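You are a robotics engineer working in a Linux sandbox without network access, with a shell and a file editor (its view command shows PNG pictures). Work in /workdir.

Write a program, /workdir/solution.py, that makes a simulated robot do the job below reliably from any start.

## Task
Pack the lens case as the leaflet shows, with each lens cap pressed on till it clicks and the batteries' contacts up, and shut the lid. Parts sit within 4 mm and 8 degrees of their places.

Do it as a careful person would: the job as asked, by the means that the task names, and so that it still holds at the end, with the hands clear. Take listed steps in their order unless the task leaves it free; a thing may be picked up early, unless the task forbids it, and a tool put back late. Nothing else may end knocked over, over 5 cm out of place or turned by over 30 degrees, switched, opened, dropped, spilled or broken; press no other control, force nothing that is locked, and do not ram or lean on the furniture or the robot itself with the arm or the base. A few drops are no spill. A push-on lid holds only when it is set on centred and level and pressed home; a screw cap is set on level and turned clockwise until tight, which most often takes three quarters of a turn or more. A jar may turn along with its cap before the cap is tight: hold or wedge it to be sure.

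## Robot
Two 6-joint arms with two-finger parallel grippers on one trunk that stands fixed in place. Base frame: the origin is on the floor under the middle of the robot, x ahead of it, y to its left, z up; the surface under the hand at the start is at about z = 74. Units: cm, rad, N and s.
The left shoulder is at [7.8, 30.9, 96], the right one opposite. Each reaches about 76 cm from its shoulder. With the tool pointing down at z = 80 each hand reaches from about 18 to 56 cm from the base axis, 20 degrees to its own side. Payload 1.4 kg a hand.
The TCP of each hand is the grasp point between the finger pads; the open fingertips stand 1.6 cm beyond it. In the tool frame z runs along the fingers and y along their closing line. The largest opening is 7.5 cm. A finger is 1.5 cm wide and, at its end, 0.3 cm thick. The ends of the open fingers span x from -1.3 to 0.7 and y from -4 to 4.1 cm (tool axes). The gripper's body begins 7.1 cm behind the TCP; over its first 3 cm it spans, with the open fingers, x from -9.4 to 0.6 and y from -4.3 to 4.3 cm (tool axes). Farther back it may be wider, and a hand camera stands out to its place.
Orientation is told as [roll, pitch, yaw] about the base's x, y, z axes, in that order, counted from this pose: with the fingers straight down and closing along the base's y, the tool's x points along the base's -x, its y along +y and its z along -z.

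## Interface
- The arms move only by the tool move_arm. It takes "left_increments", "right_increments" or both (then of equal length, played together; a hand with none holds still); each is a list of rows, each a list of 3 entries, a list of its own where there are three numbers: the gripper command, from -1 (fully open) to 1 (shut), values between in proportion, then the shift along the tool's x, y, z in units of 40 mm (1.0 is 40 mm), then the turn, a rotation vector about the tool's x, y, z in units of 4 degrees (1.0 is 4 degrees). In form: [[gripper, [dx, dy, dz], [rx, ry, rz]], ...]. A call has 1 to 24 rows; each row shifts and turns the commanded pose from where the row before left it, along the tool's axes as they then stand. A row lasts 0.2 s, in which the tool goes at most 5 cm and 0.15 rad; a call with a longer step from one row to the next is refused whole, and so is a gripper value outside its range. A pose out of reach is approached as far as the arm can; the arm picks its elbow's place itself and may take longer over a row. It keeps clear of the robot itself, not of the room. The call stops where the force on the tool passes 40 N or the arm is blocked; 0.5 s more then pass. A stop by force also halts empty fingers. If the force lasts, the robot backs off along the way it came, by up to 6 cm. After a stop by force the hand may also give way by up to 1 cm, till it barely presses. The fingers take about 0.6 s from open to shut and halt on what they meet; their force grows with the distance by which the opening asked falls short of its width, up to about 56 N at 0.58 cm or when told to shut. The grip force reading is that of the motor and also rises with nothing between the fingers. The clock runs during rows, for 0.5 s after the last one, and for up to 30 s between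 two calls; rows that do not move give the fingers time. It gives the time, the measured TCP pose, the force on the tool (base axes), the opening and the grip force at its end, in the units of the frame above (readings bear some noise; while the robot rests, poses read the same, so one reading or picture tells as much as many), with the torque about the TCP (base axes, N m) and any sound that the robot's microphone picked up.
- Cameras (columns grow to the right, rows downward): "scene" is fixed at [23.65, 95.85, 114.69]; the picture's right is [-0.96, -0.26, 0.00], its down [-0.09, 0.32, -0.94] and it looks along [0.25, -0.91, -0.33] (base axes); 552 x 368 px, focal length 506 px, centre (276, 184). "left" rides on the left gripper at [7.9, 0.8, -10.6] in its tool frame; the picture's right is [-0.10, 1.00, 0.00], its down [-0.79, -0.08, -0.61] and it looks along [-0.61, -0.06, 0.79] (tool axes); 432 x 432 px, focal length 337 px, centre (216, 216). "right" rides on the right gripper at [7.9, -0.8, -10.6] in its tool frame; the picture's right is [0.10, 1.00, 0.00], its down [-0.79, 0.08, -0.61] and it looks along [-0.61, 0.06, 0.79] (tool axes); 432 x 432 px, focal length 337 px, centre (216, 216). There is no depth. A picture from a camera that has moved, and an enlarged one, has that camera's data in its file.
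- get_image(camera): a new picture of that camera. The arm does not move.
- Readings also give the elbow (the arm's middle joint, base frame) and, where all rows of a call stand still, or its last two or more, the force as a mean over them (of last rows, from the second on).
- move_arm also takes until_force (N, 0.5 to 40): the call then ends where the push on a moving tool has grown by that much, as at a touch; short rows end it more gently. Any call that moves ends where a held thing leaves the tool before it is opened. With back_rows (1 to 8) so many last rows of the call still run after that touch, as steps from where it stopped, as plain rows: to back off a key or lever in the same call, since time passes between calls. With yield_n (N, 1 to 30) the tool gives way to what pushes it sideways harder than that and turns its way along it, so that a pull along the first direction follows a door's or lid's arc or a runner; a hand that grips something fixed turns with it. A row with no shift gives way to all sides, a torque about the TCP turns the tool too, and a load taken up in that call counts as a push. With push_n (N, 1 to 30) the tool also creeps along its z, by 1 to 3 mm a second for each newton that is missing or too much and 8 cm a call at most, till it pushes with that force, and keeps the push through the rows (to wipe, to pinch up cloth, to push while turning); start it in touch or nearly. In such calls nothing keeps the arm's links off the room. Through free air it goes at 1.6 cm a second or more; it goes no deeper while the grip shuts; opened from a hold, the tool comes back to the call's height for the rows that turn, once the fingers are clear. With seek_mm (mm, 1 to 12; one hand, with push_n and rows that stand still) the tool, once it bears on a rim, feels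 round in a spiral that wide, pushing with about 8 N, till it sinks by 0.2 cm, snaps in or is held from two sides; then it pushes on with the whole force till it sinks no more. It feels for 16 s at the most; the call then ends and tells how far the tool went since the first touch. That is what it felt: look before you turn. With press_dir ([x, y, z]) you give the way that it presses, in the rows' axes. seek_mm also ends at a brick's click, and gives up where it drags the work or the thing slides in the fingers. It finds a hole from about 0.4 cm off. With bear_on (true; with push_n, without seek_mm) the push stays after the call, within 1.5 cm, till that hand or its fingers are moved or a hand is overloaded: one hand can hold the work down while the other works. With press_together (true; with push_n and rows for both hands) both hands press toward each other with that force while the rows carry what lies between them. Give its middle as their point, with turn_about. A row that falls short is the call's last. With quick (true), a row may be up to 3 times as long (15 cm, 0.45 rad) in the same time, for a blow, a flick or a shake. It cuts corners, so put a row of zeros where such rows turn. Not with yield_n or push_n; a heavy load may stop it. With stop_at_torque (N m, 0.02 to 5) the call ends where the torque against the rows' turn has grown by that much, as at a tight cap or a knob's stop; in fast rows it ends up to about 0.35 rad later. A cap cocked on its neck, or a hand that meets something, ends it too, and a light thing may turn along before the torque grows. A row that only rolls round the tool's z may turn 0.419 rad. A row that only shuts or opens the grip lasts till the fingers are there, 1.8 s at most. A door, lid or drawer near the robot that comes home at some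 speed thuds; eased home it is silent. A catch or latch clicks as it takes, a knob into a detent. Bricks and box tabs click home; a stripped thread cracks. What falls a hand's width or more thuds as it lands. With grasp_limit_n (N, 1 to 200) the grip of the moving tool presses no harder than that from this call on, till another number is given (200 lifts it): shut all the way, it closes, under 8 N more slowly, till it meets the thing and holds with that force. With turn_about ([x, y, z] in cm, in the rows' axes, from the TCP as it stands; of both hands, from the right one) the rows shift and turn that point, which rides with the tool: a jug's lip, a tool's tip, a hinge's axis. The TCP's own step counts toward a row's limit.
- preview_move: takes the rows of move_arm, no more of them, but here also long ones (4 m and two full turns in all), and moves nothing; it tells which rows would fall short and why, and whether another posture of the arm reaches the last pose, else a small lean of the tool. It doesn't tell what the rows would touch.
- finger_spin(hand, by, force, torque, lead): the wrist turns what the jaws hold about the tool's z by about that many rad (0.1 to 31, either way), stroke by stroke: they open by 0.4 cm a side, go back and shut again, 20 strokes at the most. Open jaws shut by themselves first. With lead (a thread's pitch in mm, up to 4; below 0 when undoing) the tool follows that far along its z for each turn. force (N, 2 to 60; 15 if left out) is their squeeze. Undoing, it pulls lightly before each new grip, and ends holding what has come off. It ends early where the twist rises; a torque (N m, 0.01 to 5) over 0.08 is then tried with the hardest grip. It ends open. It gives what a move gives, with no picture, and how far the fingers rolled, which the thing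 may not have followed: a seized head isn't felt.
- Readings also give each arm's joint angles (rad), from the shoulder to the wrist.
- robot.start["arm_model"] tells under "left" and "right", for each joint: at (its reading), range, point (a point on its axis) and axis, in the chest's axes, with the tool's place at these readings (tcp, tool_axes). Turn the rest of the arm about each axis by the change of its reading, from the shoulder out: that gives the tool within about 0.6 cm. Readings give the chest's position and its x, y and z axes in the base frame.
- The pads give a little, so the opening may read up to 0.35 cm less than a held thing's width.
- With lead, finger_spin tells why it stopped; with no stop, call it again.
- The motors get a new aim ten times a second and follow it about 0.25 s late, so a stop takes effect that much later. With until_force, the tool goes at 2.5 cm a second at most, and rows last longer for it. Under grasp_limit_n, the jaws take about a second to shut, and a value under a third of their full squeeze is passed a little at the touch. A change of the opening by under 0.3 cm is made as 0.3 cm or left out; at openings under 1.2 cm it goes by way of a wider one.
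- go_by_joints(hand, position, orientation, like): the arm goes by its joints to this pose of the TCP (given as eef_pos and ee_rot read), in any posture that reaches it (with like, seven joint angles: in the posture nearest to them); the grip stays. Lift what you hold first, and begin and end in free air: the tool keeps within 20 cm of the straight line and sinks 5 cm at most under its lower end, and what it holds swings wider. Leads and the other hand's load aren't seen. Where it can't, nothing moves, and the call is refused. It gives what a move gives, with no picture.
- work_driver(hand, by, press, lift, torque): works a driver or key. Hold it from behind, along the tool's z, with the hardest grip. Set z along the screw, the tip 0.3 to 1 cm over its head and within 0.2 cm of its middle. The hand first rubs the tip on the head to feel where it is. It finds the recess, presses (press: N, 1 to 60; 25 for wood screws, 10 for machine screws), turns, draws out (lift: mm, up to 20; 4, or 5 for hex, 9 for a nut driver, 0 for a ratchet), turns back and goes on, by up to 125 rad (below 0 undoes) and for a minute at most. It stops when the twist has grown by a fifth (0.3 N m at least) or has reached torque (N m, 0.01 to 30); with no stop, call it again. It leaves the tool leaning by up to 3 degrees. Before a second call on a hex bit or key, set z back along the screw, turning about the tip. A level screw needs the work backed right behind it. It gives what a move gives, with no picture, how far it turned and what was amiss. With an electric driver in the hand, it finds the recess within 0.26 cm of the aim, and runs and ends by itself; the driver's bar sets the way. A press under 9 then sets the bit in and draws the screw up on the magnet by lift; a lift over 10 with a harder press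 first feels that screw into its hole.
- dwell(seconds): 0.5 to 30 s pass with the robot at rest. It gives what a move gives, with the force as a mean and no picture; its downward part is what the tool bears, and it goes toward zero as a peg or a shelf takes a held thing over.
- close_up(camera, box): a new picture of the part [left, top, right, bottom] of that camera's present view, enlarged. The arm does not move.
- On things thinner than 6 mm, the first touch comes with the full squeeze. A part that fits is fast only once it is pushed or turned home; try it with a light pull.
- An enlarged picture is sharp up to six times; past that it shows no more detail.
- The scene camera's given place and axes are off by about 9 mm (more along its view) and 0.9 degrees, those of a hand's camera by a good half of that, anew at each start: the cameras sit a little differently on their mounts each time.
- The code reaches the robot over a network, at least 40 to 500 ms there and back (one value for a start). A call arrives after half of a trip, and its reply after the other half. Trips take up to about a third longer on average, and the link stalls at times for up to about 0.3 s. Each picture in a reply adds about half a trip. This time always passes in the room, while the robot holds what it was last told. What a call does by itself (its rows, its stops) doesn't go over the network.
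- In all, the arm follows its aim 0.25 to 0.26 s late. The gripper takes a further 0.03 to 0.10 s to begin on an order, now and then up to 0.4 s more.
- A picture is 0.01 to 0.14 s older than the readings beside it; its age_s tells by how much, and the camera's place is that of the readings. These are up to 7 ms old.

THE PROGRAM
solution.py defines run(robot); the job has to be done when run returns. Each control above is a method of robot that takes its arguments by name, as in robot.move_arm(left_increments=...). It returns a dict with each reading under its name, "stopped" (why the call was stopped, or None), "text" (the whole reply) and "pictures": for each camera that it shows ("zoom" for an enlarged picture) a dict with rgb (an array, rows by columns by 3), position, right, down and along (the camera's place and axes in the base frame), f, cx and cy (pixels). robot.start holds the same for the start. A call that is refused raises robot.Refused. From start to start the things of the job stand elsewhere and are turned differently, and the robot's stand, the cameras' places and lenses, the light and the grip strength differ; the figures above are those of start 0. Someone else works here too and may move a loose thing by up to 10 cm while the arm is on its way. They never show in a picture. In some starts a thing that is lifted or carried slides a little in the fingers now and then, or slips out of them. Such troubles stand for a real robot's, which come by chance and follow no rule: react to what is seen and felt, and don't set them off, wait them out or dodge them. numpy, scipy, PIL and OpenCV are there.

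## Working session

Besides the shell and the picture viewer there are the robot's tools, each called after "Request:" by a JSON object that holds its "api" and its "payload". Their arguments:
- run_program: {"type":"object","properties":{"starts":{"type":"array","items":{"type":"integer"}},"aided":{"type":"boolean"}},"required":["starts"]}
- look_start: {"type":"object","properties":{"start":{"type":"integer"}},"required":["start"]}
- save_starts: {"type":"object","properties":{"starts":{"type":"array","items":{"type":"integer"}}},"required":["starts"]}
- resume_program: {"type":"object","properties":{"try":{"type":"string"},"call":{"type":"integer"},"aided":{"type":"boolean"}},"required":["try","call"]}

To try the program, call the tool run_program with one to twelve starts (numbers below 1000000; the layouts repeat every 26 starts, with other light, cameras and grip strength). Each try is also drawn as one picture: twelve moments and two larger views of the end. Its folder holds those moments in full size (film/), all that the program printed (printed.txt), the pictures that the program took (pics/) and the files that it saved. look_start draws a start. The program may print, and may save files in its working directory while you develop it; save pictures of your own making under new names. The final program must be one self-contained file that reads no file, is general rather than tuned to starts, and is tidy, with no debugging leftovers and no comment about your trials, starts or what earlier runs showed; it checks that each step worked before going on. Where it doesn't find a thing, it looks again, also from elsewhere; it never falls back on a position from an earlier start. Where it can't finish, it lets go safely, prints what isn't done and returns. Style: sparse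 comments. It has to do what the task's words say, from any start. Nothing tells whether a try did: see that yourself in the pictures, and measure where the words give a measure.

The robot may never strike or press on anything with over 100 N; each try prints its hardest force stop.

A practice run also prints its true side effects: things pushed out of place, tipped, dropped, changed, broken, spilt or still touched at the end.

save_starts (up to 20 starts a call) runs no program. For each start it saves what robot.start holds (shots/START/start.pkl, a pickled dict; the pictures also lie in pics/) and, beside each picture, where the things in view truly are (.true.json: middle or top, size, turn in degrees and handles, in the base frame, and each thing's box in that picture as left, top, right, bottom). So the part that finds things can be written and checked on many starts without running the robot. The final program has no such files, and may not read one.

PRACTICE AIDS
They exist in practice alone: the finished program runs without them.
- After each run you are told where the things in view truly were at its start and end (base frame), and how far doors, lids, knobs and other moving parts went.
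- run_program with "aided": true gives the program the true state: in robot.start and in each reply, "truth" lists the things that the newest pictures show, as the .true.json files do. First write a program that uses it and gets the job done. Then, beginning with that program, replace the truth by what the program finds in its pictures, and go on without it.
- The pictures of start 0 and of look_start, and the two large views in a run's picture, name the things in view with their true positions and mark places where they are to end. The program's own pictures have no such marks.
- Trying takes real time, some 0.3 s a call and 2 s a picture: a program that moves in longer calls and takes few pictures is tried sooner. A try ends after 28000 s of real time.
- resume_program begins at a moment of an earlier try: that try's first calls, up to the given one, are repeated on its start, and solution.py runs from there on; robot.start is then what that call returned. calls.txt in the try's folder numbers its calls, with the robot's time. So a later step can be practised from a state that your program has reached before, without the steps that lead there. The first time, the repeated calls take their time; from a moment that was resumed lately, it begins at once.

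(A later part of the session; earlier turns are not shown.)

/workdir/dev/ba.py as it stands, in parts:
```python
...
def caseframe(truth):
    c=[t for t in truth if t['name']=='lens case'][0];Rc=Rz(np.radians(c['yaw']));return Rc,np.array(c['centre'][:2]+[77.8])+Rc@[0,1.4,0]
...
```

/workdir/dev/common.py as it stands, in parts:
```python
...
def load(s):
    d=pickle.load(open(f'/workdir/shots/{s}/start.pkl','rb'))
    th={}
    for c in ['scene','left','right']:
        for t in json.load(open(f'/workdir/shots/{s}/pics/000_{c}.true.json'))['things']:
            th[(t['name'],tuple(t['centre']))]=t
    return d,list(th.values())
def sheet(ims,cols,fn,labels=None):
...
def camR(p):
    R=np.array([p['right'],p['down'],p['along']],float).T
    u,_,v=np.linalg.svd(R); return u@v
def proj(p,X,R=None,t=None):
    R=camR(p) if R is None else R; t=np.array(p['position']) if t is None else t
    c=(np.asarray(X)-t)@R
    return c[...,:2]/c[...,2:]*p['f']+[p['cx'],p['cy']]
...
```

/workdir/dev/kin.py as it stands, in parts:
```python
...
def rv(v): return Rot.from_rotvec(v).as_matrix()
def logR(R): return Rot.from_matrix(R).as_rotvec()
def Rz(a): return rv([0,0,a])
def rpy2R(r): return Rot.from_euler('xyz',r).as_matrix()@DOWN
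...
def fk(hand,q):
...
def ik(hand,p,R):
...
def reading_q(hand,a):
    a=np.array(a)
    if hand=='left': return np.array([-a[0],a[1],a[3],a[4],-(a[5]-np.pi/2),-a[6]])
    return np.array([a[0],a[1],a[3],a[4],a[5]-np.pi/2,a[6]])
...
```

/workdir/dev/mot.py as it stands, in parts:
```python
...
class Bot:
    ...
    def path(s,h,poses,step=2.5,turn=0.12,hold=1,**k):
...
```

View /workdir/view/a.png

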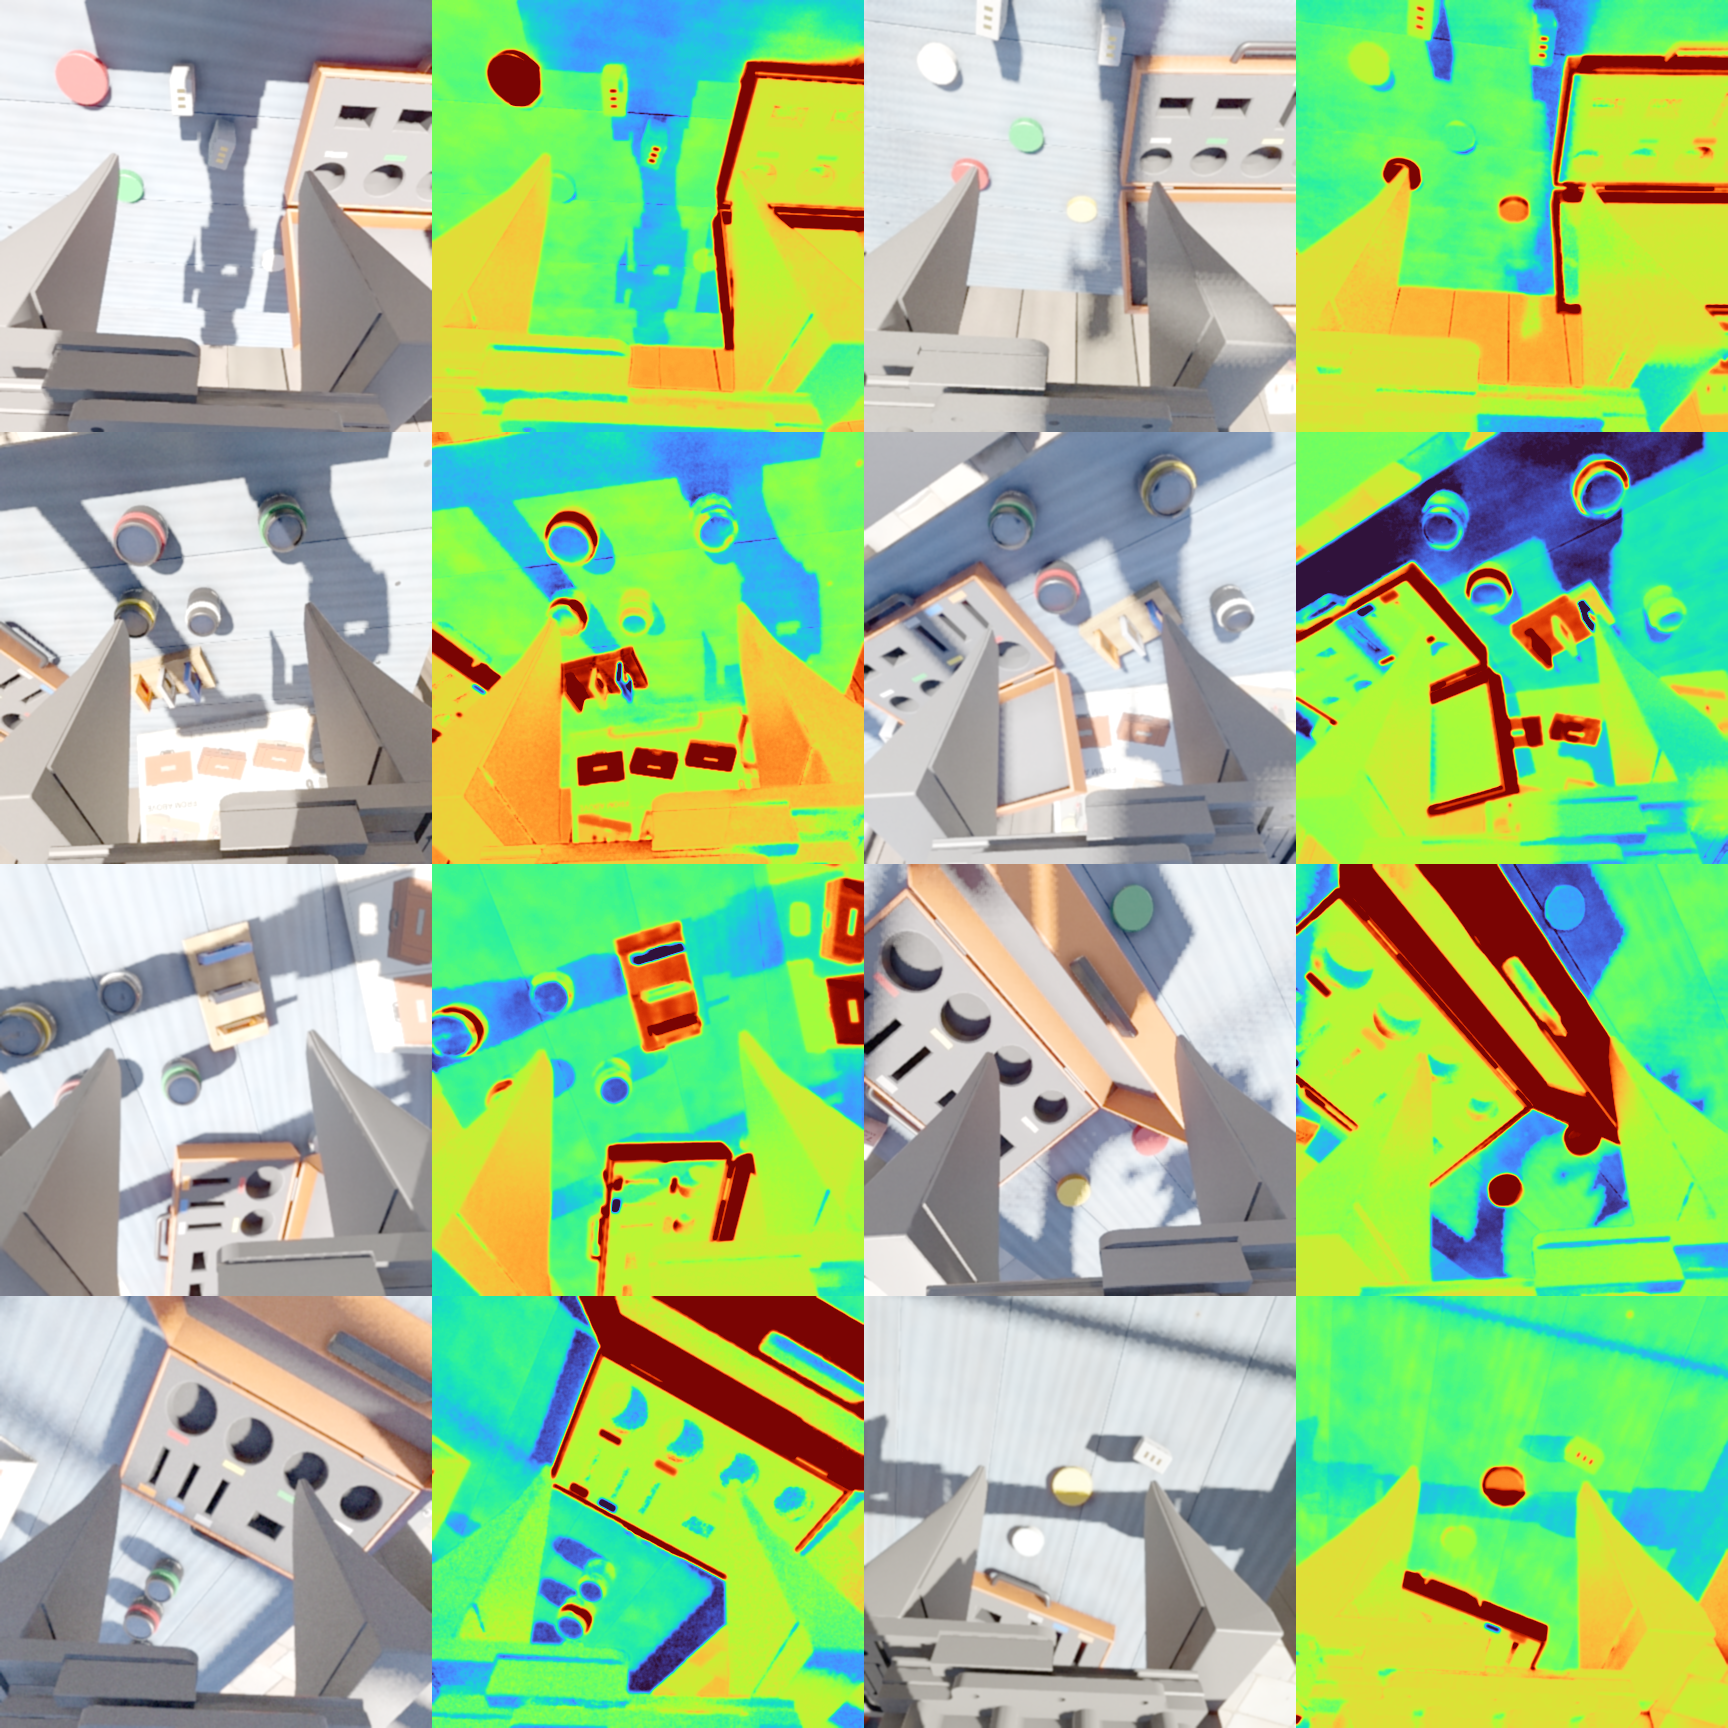

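```bash
cd /workdir; cat > dev/t6.py <<'E'
import sys; sys.path.insert(0,'dev')
from common import *
from kin import *
ims=[]
for s,h in ((0,'right'),(4,'right'),(8,'left')):
    L=[l for l in pickle.load(open(f'runs/009_start{s}/log.pkl','rb')) if l['cam']==h]
    im=np.median([l['pic']['rgb'] for l in L],0).astype(np.uint8)
    im=(255*(im/255.)**.6).astype(np.uint8)
    im=cv2.resize(im[130:],None,fx=2.2,fy=2.2,interpolation=cv2.INTER_CUBIC)
    l=L[0];p=l['pic'];rd=l['read'];P,Q=np.array(rd[h+'_eef_pos']),rpy2R(rd[h+'_ee_rot'])
    print(Q.T@(p['position']-P),(Q.T@camR(p)).round(4),p['f'],rd[h+'_gripper_width'])
    for sg in(-1,1):
        for X in ([.7,3.75,1.6],[-.7,3.75,1.6],[.7,3.75,0],[.7,3.75,-2],[.7,3.75,-4],[.7,3.75,-6],[-2.4,3.75,-.3],[-5,3.75,-2.7],[-7.4,3.75,-3.8],[-9.5,3.75,-4.3]):
            u,v=proj(p,P+Q@(np.array(X)*[1,sg,1]));cv2.circle(im,(int(u*2.2),int((v-130)*2.2)),3,(255,0,0),-1)
    ims.append(im)
L=pickle.load(open(f'runs/007_start21/log.pkl','rb'))
print([(i,l['cam'],l['tag'],l['pic']['f'],l['read']['left_gripper_width']) for i,l in enumerate(L)])
ims.append(cv2.resize(L[-1]['pic']['rgb'],None,fx=1.5,fy=1.5))
sheet(ims,2,'view/a.png')
for s in range(0,29,3):
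    d,_=load(s); print([(d['pictures'][h]['f'],(rpy2R(d[h+'_ee_rot']).T@(np.array(d['pictures'][h]['position'])-d[h+'_eef_pos'])).round(2).tolist()) for h in('left','right')])
E
python dev/t6.py
```

```text
[  7.97887752  -0.74612935 -10.64183276] [[ 0.0946 -0.7864 -0.6104]
 [ 0.9955  0.0753  0.0572]
 [ 0.001  -0.6131  0.79  ]] 337.2 7.5
[  8.00241903  -0.80626816 -10.6360388 ] [[ 9.650e-02 -7.870e-01 -6.094e-01]
 [ 9.953e-01  7.580e-02  5.970e-02]
 [-8.000e-04 -6.123e-01  7.906e-01]] 337.2 7.49
[  8.00167033   0.72493189 -10.67186234] [[-0.0962 -0.7864 -0.6101]
 [ 0.9954 -0.0775 -0.0571]
 [-0.0024 -0.6128  0.7902]] 337.2 7.49
[(0, 'scene', '', 930.2, 7.5), (1, 'scene', '', 1395.3, 7.5), (2, 'left', '', 337.2, 7.5), (3, 'scene', '', 930.2, 7.5), (4, 'scene', '', 1395.3, 7.5), (5, 'left', '', 337.2, 7.5), (6, 'scene', '', 930.2, 7.5), (7, 'scene', '', 1395.3, 7.5), (8, 'left', '', 337.2, 7.5), (9, 'scene', '', 930.2, 0.0), (10, 'scene', '', 1395.3, 0.0), (11, 'left', '', 337.2, 0.0), (12, 'scene', '', 930.2, 0.0), (13, 'scene', '', 1395.3, 0.0), (14, 'left', '', 337.2, 0.0)]
[(337.2, [8.0, 0.79, -10.66]), (337.2, [7.98, -0.74, -10.63])]
[(337.2, [7.94, 0.75, -10.68]), (337.2, [7.98, -0.86, -10.6])]
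[(337.2, [7.96, 0.75, -10.69]), (337.2, [7.99, -0.77, -10.61])]
[(337.2, [7.99, 0.81, -10.65]), (337.2, [7.96, -0.73, -10.61])]
[(337.2, [8.02, 0.75, -10.69]), (337.2, [8.01, -0.75, -10.58])]
[(337.2, [7.89, 0.78, -10.68]), (337.2, [7.94, -0.83, -10.56])]
[(337.2, [7.95, 0.83, -10.67]), (337.2, [7.94, -0.72, -10.61])]
[(337.2, [7.98, 0.78, -10.68]), (337.2, [7.98, -0.76, -10.58])]
[(337.2, [7.99, 0.82, -10.66]), (337.2, [8.0, -0.76, -10.61])]
[(337.2, [7.98, 0.78, -10.7]), (337.2, [7.98, -0.74, -10.57])]
```

View /workdir/view/a.png

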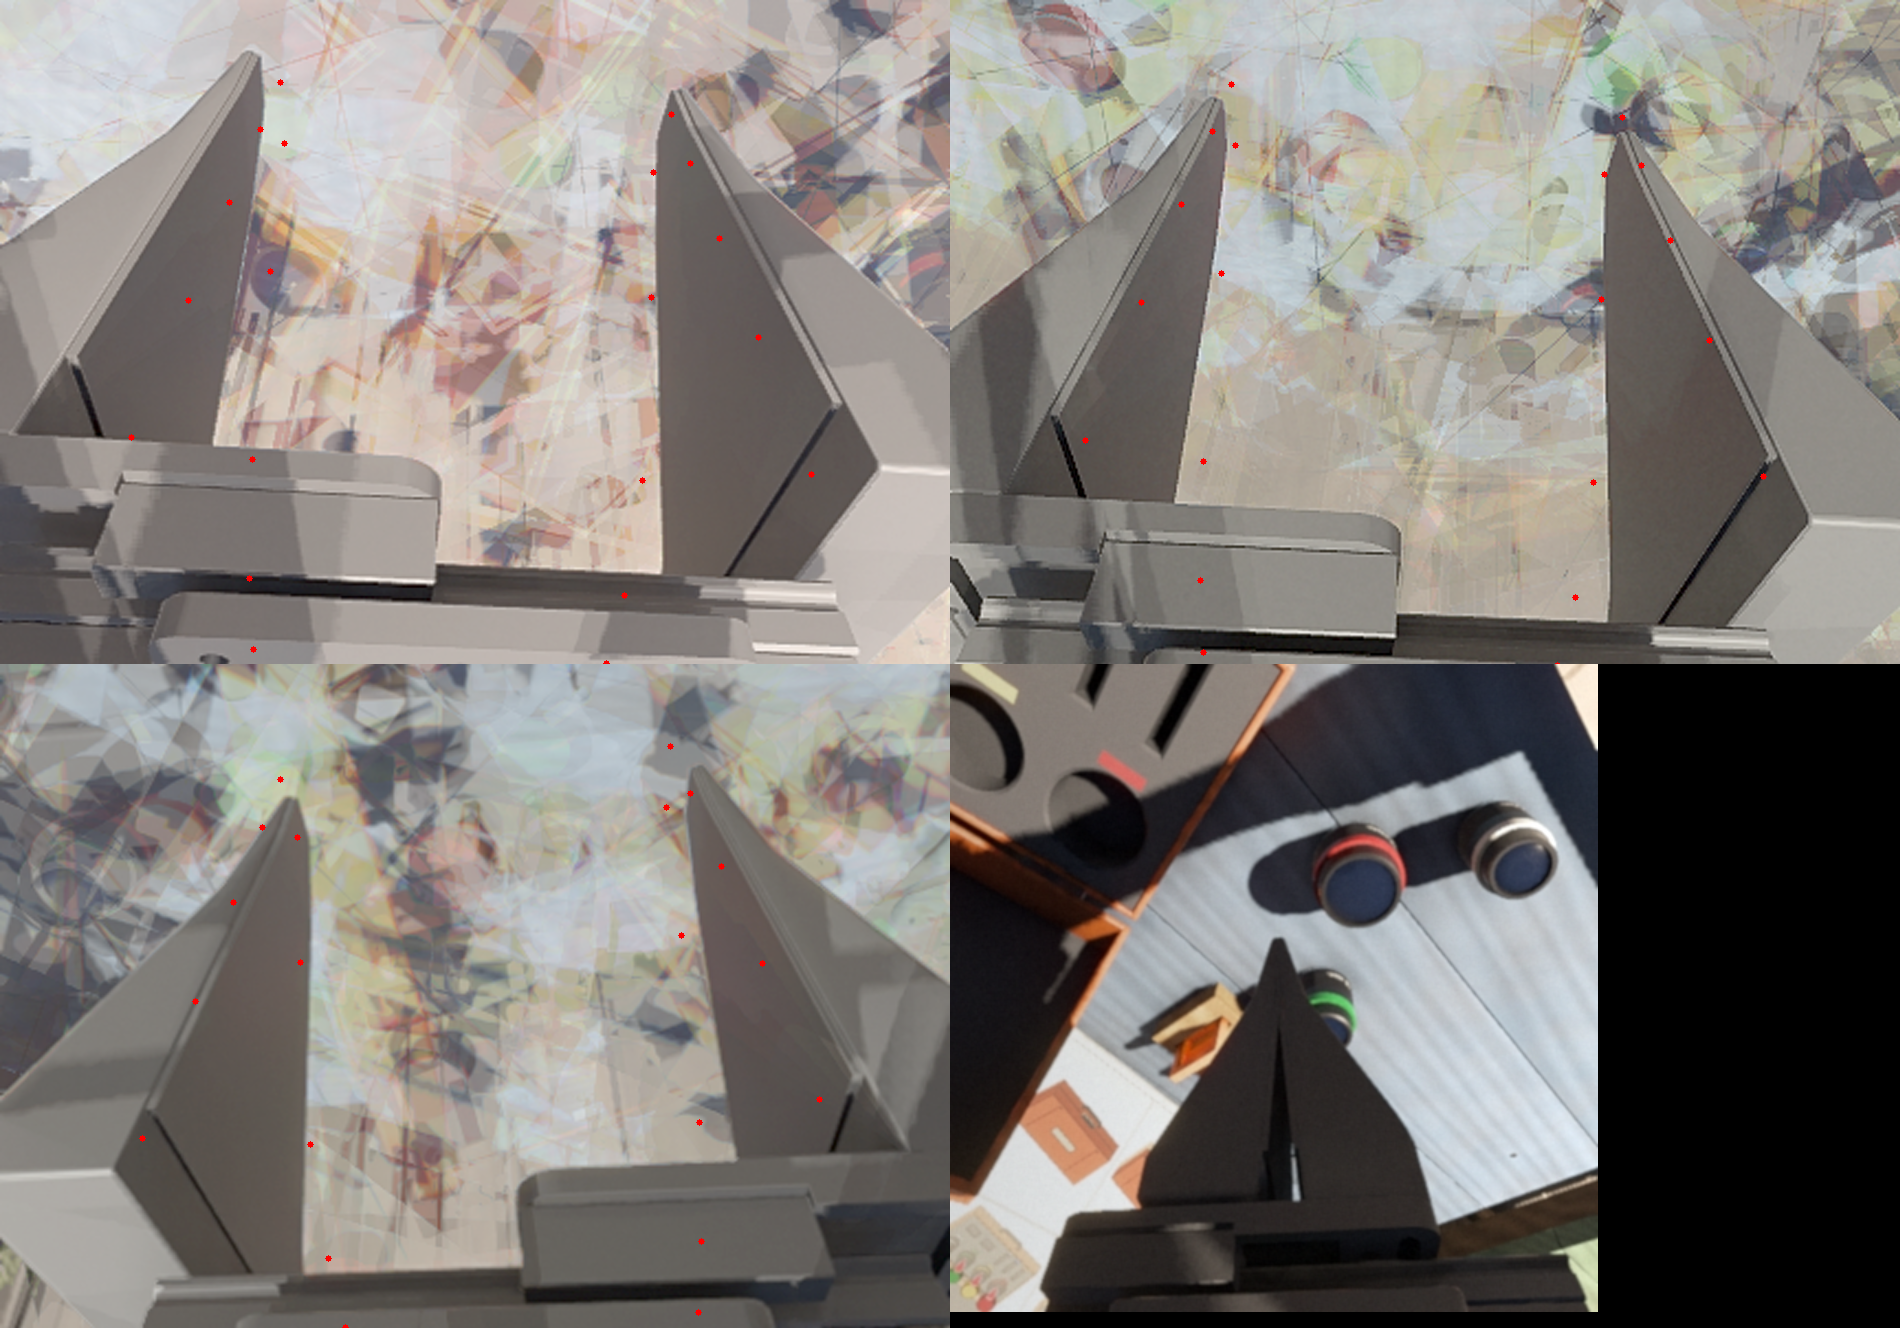

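```bash
cd /workdir; cat > dev/t7.py <<'E'
import sys; sys.path.insert(0,'dev')
from ba import *
np.set_printoptions(precision=3,suppress=True,linewidth=170)
run='runs/006_start22'
V,D,n=pickle.load(open(run+'/ba.pkl','rb'))
L=pickle.load(open(run+'/log.pkl','rb'));Rc,oc=caseframe(sum([l['truth'] for l in L],[]))
M={}
for h in('left','right'):
    a=[(rpy2R(l['read'][h+'_ee_rot']).T@camR(l['pic']),rpy2R(l['read'][h+'_ee_rot']).T@(np.array(l['pic']['position'])-l['read'][h+'_eef_pos'])) for l in L if l['cam']==h]
    R=Rot.from_matrix([x[0] for x in a]).mean().as_matrix();t=np.mean([x[1] for x in a],0);M[h]=R,t
    print(h,R,t,np.std([x[1] for x in a],0),np.std([logR(R.T@x[0]) for x in a],0))
    d=[]
    for l in L:
        if l['cam']==h:
            q=reading_q(h,l['read'][h+'_joint angles']);d.append([q-ik(h,np.array(l['read'][h+'_eef_pos']),rpy2R(l['read'][h+'_ee_rot'])),q-ik(h,l['pic']['position']-camR(l['pic'])@R.T@t,camR(l['pic'])@R.T)])
    print(np.mean(d,0)*1e3,np.std(d,0)*1e3)
for src in('eef','joint','cam'):
  obs=[]
  for k,(p,R,t) in enumerate(V):
    h=L[k]['cam'];rd=L[k]['read'];Cr,Ct=M[h]
    q={'eef':ik(h,np.array(rd[h+'_eef_pos']),rpy2R(rd[h+'_ee_rot'])),'joint':reading_q(h,rd[h+'_joint angles']),'cam':ik(h,p['position']-camR(p)@Cr.T@Ct,camR(p)@Cr.T)}[src]
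    obs.append((h,q,Cr,Ct,R,t*0.9928,np.sign(q-obs[-1][1]) if obs else q*0))
  def res(x,mode):
    o=[]
    for h,q,Cr,Ct,R,t,sg in obs:
        y=x[3:].reshape(2,-1)[int(h=='left')]
        dq=np.radians(y[:6]+y[12:18]*sg*(mode>0))
        P,Q,_=fk(h,q+dq);Rcam=Q@Cr@rv(np.radians(y[6:9]));tc=P+Q@(Ct+y[9:12])
        Rw=Rz(np.radians(x[2]))@Rc@R;tw=Rz(np.radians(x[2]))@Rc@t+oc+[x[0],x[1],0]
        tgt=t+R[:,2]*0-(R[:,2]-0.3*R[:,1])*t[2]/(R[:,2]-0.3*R[:,1])[2];c=R.T@(tgt-t)
        o.append(np.r_[(tw+Rw@c-tc-Rcam@c)*10,np.degrees(logR(Rw@Rcam.T))*4])
    return np.array(o)
  for mode in range(2):
    r=least_squares(lambda x:np.r_[res(x,mode).ravel(),x[:2]*20,x[2]*3,x[3:]*0.3],np.zeros(39),loss='soft_l1')
    e=res(r.x,mode);print(src,'mode',mode,'rms mm',e[:,:3].std(0),'deg',e[:,3:].std(0)/4,r.x[:3])
    if mode:
      for y in r.x[3:].reshape(2,-1): print('  off',y[:6],'cam',y[6:12],'lash',y[12:18])
print(L[0]['read'])
E
python dev/t7.py
```

```text
left [[-0.099 -0.786 -0.61 ]
 [ 0.995 -0.078 -0.061]
 [ 0.    -0.613  0.79 ]] [  7.94    0.764 -10.675] [0.048 0.043 0.021] [0.001 0.002 0.001]
[[-0.058  0.459  0.647 -0.985 -0.013  0.085]
 [ 0.271 -0.19   1.724 -0.619 -0.354  0.385]] [[0.661 0.919 1.361 1.449 1.044 1.028]
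 [1.239 0.759 1.158 1.277 0.965 0.841]]
right [[ 0.096 -0.788 -0.609]
 [ 0.995  0.077  0.058]
 [ 0.001 -0.611  0.791]] [  7.983  -0.764 -10.614] [0.026 0.032 0.024] [0.001 0.001 0.001]
[[ 0.057  0.537 -0.025 -0.437  0.146 -0.008]
 [ 0.135  0.875 -0.594 -0.442 -0.257  0.024]] [[0.968 0.817 1.351 1.238 0.904 0.93 ]
 [1.034 1.122 1.239 1.182 1.084 0.854]]
eef mode 0 rms mm [0.799 1.235 0.8  ] deg [0.202 0.174 0.174] [-0.309  0.003 -0.163]
eef mode 1 rms mm [0.724 0.987 0.729] deg [0.2   0.167 0.152] [-0.234  0.004 -0.209]
  off [-0.18   0.372  0.307  0.237  0.547 -0.057] cam [ 0.115  0.064 -0.088  0.061  0.232 -0.502] lash [-0.124 -0.001  0.003 -0.046  0.027 -0.028]
  off [ 0.055  0.61  -0.218  0.935 -1.135 -0.554] cam [ 0.443  0.589 -0.215  0.169 -0.09   0.186] lash [-0.122 -0.028 -0.015 -0.037 -0.037 -0.006]
joint mode 0 rms mm [0.817 1.23  0.791] deg [0.196 0.17  0.172] [-0.268 -0.001 -0.216]
joint mode 1 rms mm [0.748 0.997 0.727] deg [0.197 0.157 0.147] [-0.184  0.005 -0.248]
  off [-0.215  0.454  0.203  0.255  0.557 -0.052] cam [ 0.086  0.072 -0.073  0.076  0.227 -0.522] lash [-0.133 -0.022  0.001 -0.059  0.023 -0.027]
  off [ 0.125  0.626 -0.337  1.002 -1.128 -0.499] cam [ 0.468  0.547 -0.18   0.165 -0.087  0.189] lash [-0.103 -0.017  0.002 -0.019 -0.021 -0.013]
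cam mode 0 rms mm [0.762 1.16  0.79 ] deg [0.183 0.163 0.166] [-0.267 -0.016 -0.187]
cam mode 1 rms mm [0.691 0.817 0.722] deg [0.184 0.153 0.135] [-0.209 -0.016 -0.24 ]
  off [-0.177  0.405  0.174  0.302  0.495 -0.041] cam [ 0.156  0.028 -0.092  0.1    0.216 -0.48 ] lash [-0.143 -0.014 -0.006 -0.044  0.011 -0.019]
  off [ 0.097  0.682 -0.214  0.94  -1.158 -0.517] cam [ 0.39   0.545 -0.201  0.158 -0.096  0.148] lash [-0.117 -0.025 -0.019 -0.018 -0.043 -0.017]
{'stopped': None, 't': 8.6, 'left_eef_pos': [24.73, 45.26, 100.06], 'left_ee_rot': [0.0, 0.011, 0.002], 'left_ft_force': [1.8, 1.0, 0.6], 'left_ft_torque': [0.05, 0.04, -0.01], 'left_gripper_width': 7.5, 'left_finger_force': 0.0, 'left_joint angles': [-0.579, 0.028, 0.0, 1.717, 1.405, 1.576, -0.578], 'left_elbow': [8.3, 31.5, 122.44], 'right_eef_pos': [35.11, 3.69, 92.74], 'right_ee_rot': [-0.009, -0.014, 1.843], 'right_ft_force': [6.9, 8.1, 3.1], 'right_ft_torque': [-0.09, 0.11, -0.05], 'right_gripper_width': 7.5, 'right_finger_force': 0.1, 'right_joint angles': [0.934, 0.843, 0.0, 0.836, 1.445, 1.566, -0.909], 'right_elbow': [18.91, -12.48, 113.51], "right joints allow a turn about the tool's z of": [0.524, -1.047], 'chest position': [-0.02, -0.0, 95.99], 'chest axes': [[1.0, 0.0, 0.0], [0.0, 1.0, 0.0], [0.0, 0.0, 1.0]], 'truth': [{'name': 'lens case', 'centre': [38.1, 0.0, 75.9], 'size': [31.0, 20.0, 3.8], 'yaw': -90.0, 'tilt': 0, 'foot_top_z': [74.0, 77.8]}, {'name': 'red-ringed lens', 'centre': [30.7, 25.0, 76.4], 'size': [5.5, 5.5, 4.8], 'yaw': -84.0, 'tilt': 0, 'foot_top_z': [74.0, 78.8]}, {'name': 'yellow-ringed lens', 'centre': [50.8, 41.0, 76.6], 'size': [5.1, 5.1, 5.2], 'yaw': 71.0, 'tilt': 0, 'foot_top_z': [74.0, 79.2]}, {'name': 'green-ringed lens', 'centre': [35.1, 42.7, 76.7], 'size': [4.7, 4.7, 5.5],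 'yaw': -130.0, 'tilt': 0, 'foot_top_z': [74.0, 79.5]}, {'name': 'white-ringed lens', 'centre': [30.1, 34.7, 76.9], 'size': [4.3, 4.3, 5.8], 'yaw': -120.0, 'tilt': 0, 'foot_top_z': [74.0, 79.8]}, {'name': 'orange filter', 'centre': [47.4, 24.5, 77.1], 'size': [0.8, 5.0, 5.0], 'yaw': -111.0, 'tilt': 0, 'foot_top_z': [74.6, 79.6]}, {'name': 'blue filter', 'centre': [50.4, 32.4, 77.1], 'size': [0.8, 5.0, 5.0], 'yaw': -111.0, 'tilt': 0, 'foot_top_z': [74.6, 79.6]}, {'name': 'grey filter', 'centre': [48.9, 28.5, 77.1], 'size': [0.8, 5.0, 5.0], 'yaw': -111.0, 'tilt': 0, 'foot_top_z': [74.6, 79.6]}, {'name': 'camera battery', 'centre': [58.7, -30.3, 76.6], 'size': [3.8, 2.2, 5.2], 'yaw': 54.0, 'tilt': 0, 'foot_top_z': [74.0, 79.2]}, {'name': 'camera battery', 'centre': [46.2, -25.8, 76.6], 'size': [3.8, 2.2, 5.2], 'yaw': -128.0, 'tilt': 0, 'foot_top_z': [74.0, 79.2]}, {'name': 'red lens cap', 'centre': [27.2, -23.6, 74.7], 'size': [5.5, 5.5, 1.4], 'yaw': -163.0, 'tilt': 0, 'foot_top_z': [74.0, 75.4]}, {'name': 'yellow lens cap', 'centre': [53.9, -21.9, 74.7], 'size': [5.1, 5.1, 1.4], 'yaw': 44.0, 'tilt': 0, 'foot_top_z': [74.0, 75.4]}, {'name': 'green lens cap', 'centre': [35.4, -23.4, 74.7], 'size': [4.7, 4.7, 1.4], 'yaw': 60.0, 'tilt': 0, 'foot_top_z': [74.0, 75.4]}, {'name': 'lens case lid', 'centre': [54.0, -0.1, 85.5], 'handles': [[54.5, -0.1, 95.3]], 'moves': 'turns', 'axis': [0.01, 1.0, 0.0], 'pivot': [48.3, -0.1, 77.8], 'now': 108.0, 'shut_open': [0.0, 108.0]}, {'name': 'filter rack', 'centre': [48.9, 28.5, 75.0], 'size': [13.0, 7.2, 2.0], 'yaw': -111.0, 'tilt': 0, 'foot_top_z': [74.0, 76.0]}]}
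```

```bash
mkdir -p /workdir/src; cd /workdir; cat > src/a_geo.py <<'E'
"""Packs the lens case: lenses, caps, filters, batteries, then shuts the lid. Units: cm, rad, N."""
import cv2
import numpy as np
from scipy.spatial.transform import Rotation

cv2.setNumThreads(1)
DEG = np.pi / 180
TABLE = 74.0
EX, EY, EZ = np.eye(3)


# Rigid transforms, as 4 x 4 matrices with any leading axes.

def shift(x=0.0, y=0.0, z=0.0):
    x, y, z = np.broadcast_arrays(x, y, z)
    T = np.zeros(x.shape + (4, 4)) + np.eye(4)
    T[..., 0, 3], T[..., 1, 3], T[..., 2, 3] = x, y, z
    return T


def turn(axis, angle):
    T = np.zeros(np.shape(angle) + (4, 4)) + np.eye(4)
    i, j = (axis + 1) % 3, (axis + 2) % 3
    T[..., i, i] = T[..., j, j] = np.cos(angle)
    T[..., j, i] = np.sin(angle)
    T[..., i, j] = -T[..., j, i]
    return T


def flat(x, y, yaw=0.0, z=TABLE):
    return shift(x, y, z) @ turn(2, yaw)


def from_twist(v):
    T = shift(*v[:3])
    T[:3, :3] = Rotation.from_rotvec(v[3:]).as_matrix()
    return T


def to_twist(T):
    return np.r_[T[:3, 3], Rotation.from_matrix(T[:3, :3]).as_rotvec()]


def inv(T):
    U = np.zeros_like(T)
    U[..., :3, :3] = np.swapaxes(T[..., :3, :3], -1, -2)
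    U[..., :3, 3] = -(U[..., :3, :3] @ T[..., :3, 3:])[..., 0]
    U[..., 3, 3] = 1
    return U


def apply(T, points):
    return points @ np.swapaxes(T[..., :3, :3], -1, -2) + T[..., None, :3, 3]


def yaw_of(T):
    return np.arctan2(T[..., 1, 0], T[..., 0, 0])


def lean_of(T):
    return np.arccos(np.clip(T[..., 2, 2], -1, 1))


def level(T, z):
    return flat(T[..., 0, 3], T[..., 1, 3], yaw_of(T), z)


def wrap(angle, period=2 * np.pi):
    return (angle + period / 2) % period - period / 2


def norm(v):
    return np.sqrt(np.square(v).sum(-1))


def unit(v):
    v = np.asarray(v, float)
    return v / np.maximum(norm(v), 1e-9)[..., None]


def grid(*axes):
    return [a.ravel() for a in np.meshgrid(*axes, indexing='ij')]


def span(half, step):
    n = int(round(half / step))
    return np.arange(-n, n + 1) * step


# Arm kinematics. side is +1 for the left arm and -1 for the right one.
# Joints: heading, shoulder, elbow, wrist pitch, wrist side, roll.

UPPER, FORE, WRIST, HAND, OFFSET, BEND = 26.4, 25.23, 7.41, 16.64, 4.4, 0.24
Q_LOW = np.array([-1.9, -1.1, BEND + 0.22, -1.5, -1.48, -2.0])
Q_HIGH = np.array([1.9, 1.7, 2.7, 1.5, 1.48, 2.0])
DOWN = np.diag([-1.0, 1.0, -1.0, 1.0])


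def links(side, q):
    q = np.moveaxis(np.asarray(q, float), -1, 0)
    upper = shift(6, 30 * side, 96) @ turn(2, q[0]) @ shift(2) @ turn(1, q[1])
    fore = upper @ shift(z=UPPER) @ turn(1, q[2] - BEND)
    wrist = fore @ shift(z=FORE) @ turn(1, q[3] + BEND)
    tool = wrist @ shift(z=WRIST) @ turn(0, q[4]) @ turn(2, q[5]) @ shift(OFFSET, 0, HAND)
    return upper, fore, wrist, tool


def fk(side, q):
    return links(side, q)[3]


def ik(side, T):
    joint = T[..., :3, 3] - T[..., :3, :3] @ [OFFSET, 0, HAND] - [6, 30 * side, 96]
    heading = np.arctan2(joint[..., 1], joint[..., 0])
    M = turn(2, -heading) @ T
    pitch = np.arctan2(M[..., 0, 2], M[..., 2, 2]) % (2 * np.pi)
    r = norm(joint[..., :2]) - 2 - WRIST * np.sin(pitch)
    z = joint[..., 2] - WRIST * np.cos(pitch)
    elbow = np.arccos(np.clip((r * r + z * z - UPPER ** 2 - FORE ** 2) / (2 * UPPER * FORE), -1, 1))
    shoulder = np.arctan2(r, z) - np.arctan2(FORE * np.sin(elbow), UPPER + FORE * np.cos(elbow))
    return np.stack([heading, shoulder, elbow + BEND, pitch - shoulder - elbow - BEND,
                     -np.arcsin(np.clip(M[..., 1, 2], -1, 1)), np.arctan2(M[..., 1, 0], M[..., 1, 1])], -1)


def slack(q):
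    """How far the joints are from their limits; negative where the pose is out of reach."""
    return np.minimum(q - Q_LOW, Q_HIGH - q).min(-1)


def camera_mount(side):
    along = unit([-0.6097, -0.0593 * side, 0.7904])
    right = unit([-0.0975 * side, 0.9952, 0.0])
    right = unit(right - along * (right @ along))
    T = shift(7.96, 0.765 * side, -10.64)
    T[:3, :3] = np.c_[right, np.cross(along, right), along]
    return T
E
cat > dev/t6.py <<'E'
import sys; sys.path.insert(0,'dev')
from common import *
L=pickle.load(open('runs/010_start21/log.pkl','rb'))
for k in (0,2,12,16,20,26,32):
    a,b=L[k]['pic'],L[k+1]['pic'];s=a['f']/b['f']
    u,v=np.meshgrid(np.arange(432)+.5,np.arange(432)+.5)
    m=cv2.remap(a['rgb'],((u-b['cx'])*s+a['cx']-.5).astype(np.float32),((v-b['cy'])*s+a['cy']-.5).astype(np.float32),cv2.INTER_CUBIC)
    g=lambda x:cv2.GaussianBlur(x[...,1].astype(np.float32),(0,0),3)
    print(m.mean((0,1)).round(1),b['rgb'].mean((0,1)).round(1),cv2.phaseCorrelate(g(m),g(b['rgb']),cv2.createHanningWindow((432,432),cv2.CV_32F)),b['cx'],b['cy'],a['position'],b['position'],b.keys())
E
python dev/t6.py
```

```text
[98.6 91.5 97.8] [107.  101.3 108.6] ((0.2294575276581554, -0.2524878173966556), 0.28297582346388994) 199.1 447.2 [28.76 27.48 99.1 ] [28.76 27.48 99.1 ] dict_keys(['position', 'right', 'down', 'along', 'f', 'cx', 'cy', 'age_s', 'rgb'])
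[109.9  98.9  97.5] [121.7 111.2 110.3] ((0.3361417395773003, -0.28708204898936174), 0.14818804156142498) 175.7 307.5 [16.43 29.03 90.25] [16.43 29.03 90.25] dict_keys(['position', 'right', 'down', 'along', 'f', 'cx', 'cy', 'age_s', 'rgb'])
[156.6 163.9 155.5] [159.2 166.1 158.1] ((-0.06306752022521778, 0.1361848839138986), 0.7404975407081049) 234.4 485.6 [ 21.93 -28.68  99.25] [ 21.93 -28.68  99.25] dict_keys(['position', 'right', 'down', 'along', 'f', 'cx', 'cy', 'age_s', 'rgb'])
[ 98.2 100.6 102.3] [100.2 103.  104.9] ((0.23576877036646238, -0.002777755161815776), 0.7006344324276771) 235.9 453.6 [ 19.84 -33.58  98.95] [ 19.85 -33.58  98.95] dict_keys(['position', 'right', 'down', 'along', 'f', 'cx', 'cy', 'age_s', 'rgb'])
[204.1 170.  166. ] [207.1 178.8 174.8] ((-0.1961889320261605, 0.07040420658998414), 0.4343351902458076) 226.0 450.3 [ 36.55 -30.29  97.01] [ 36.55 -30.29  97.01] dict_keys(['position', 'right', 'down', 'along', 'f', 'cx', 'cy', 'age_s', 'rgb'])
[143.1 142.5 132.3] [145.5 145.8 136.9] ((0.06987115455288517, -0.0839816678775378), 0.33577247836789315) 252.6 256.3 [ 32.8  -33.9   87.94] [ 32.8  -33.9   87.94] dict_keys(['position', 'right', 'down', 'along', 'f', 'cx', 'cy', 'age_s', 'rgb'])
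[163.3 147.6 129.7] [182.1 166.7 147.5] ((-0.3203005152599303, -0.09214492378328032), 0.49464028068040133) 218.0 424.1 [43.87 32.58 95.19] [43.87 32.58 95.19] dict_keys(['position', 'right', 'down', 'along', 'f', 'cx', 'cy', 'age_s', 'rgb'])
```

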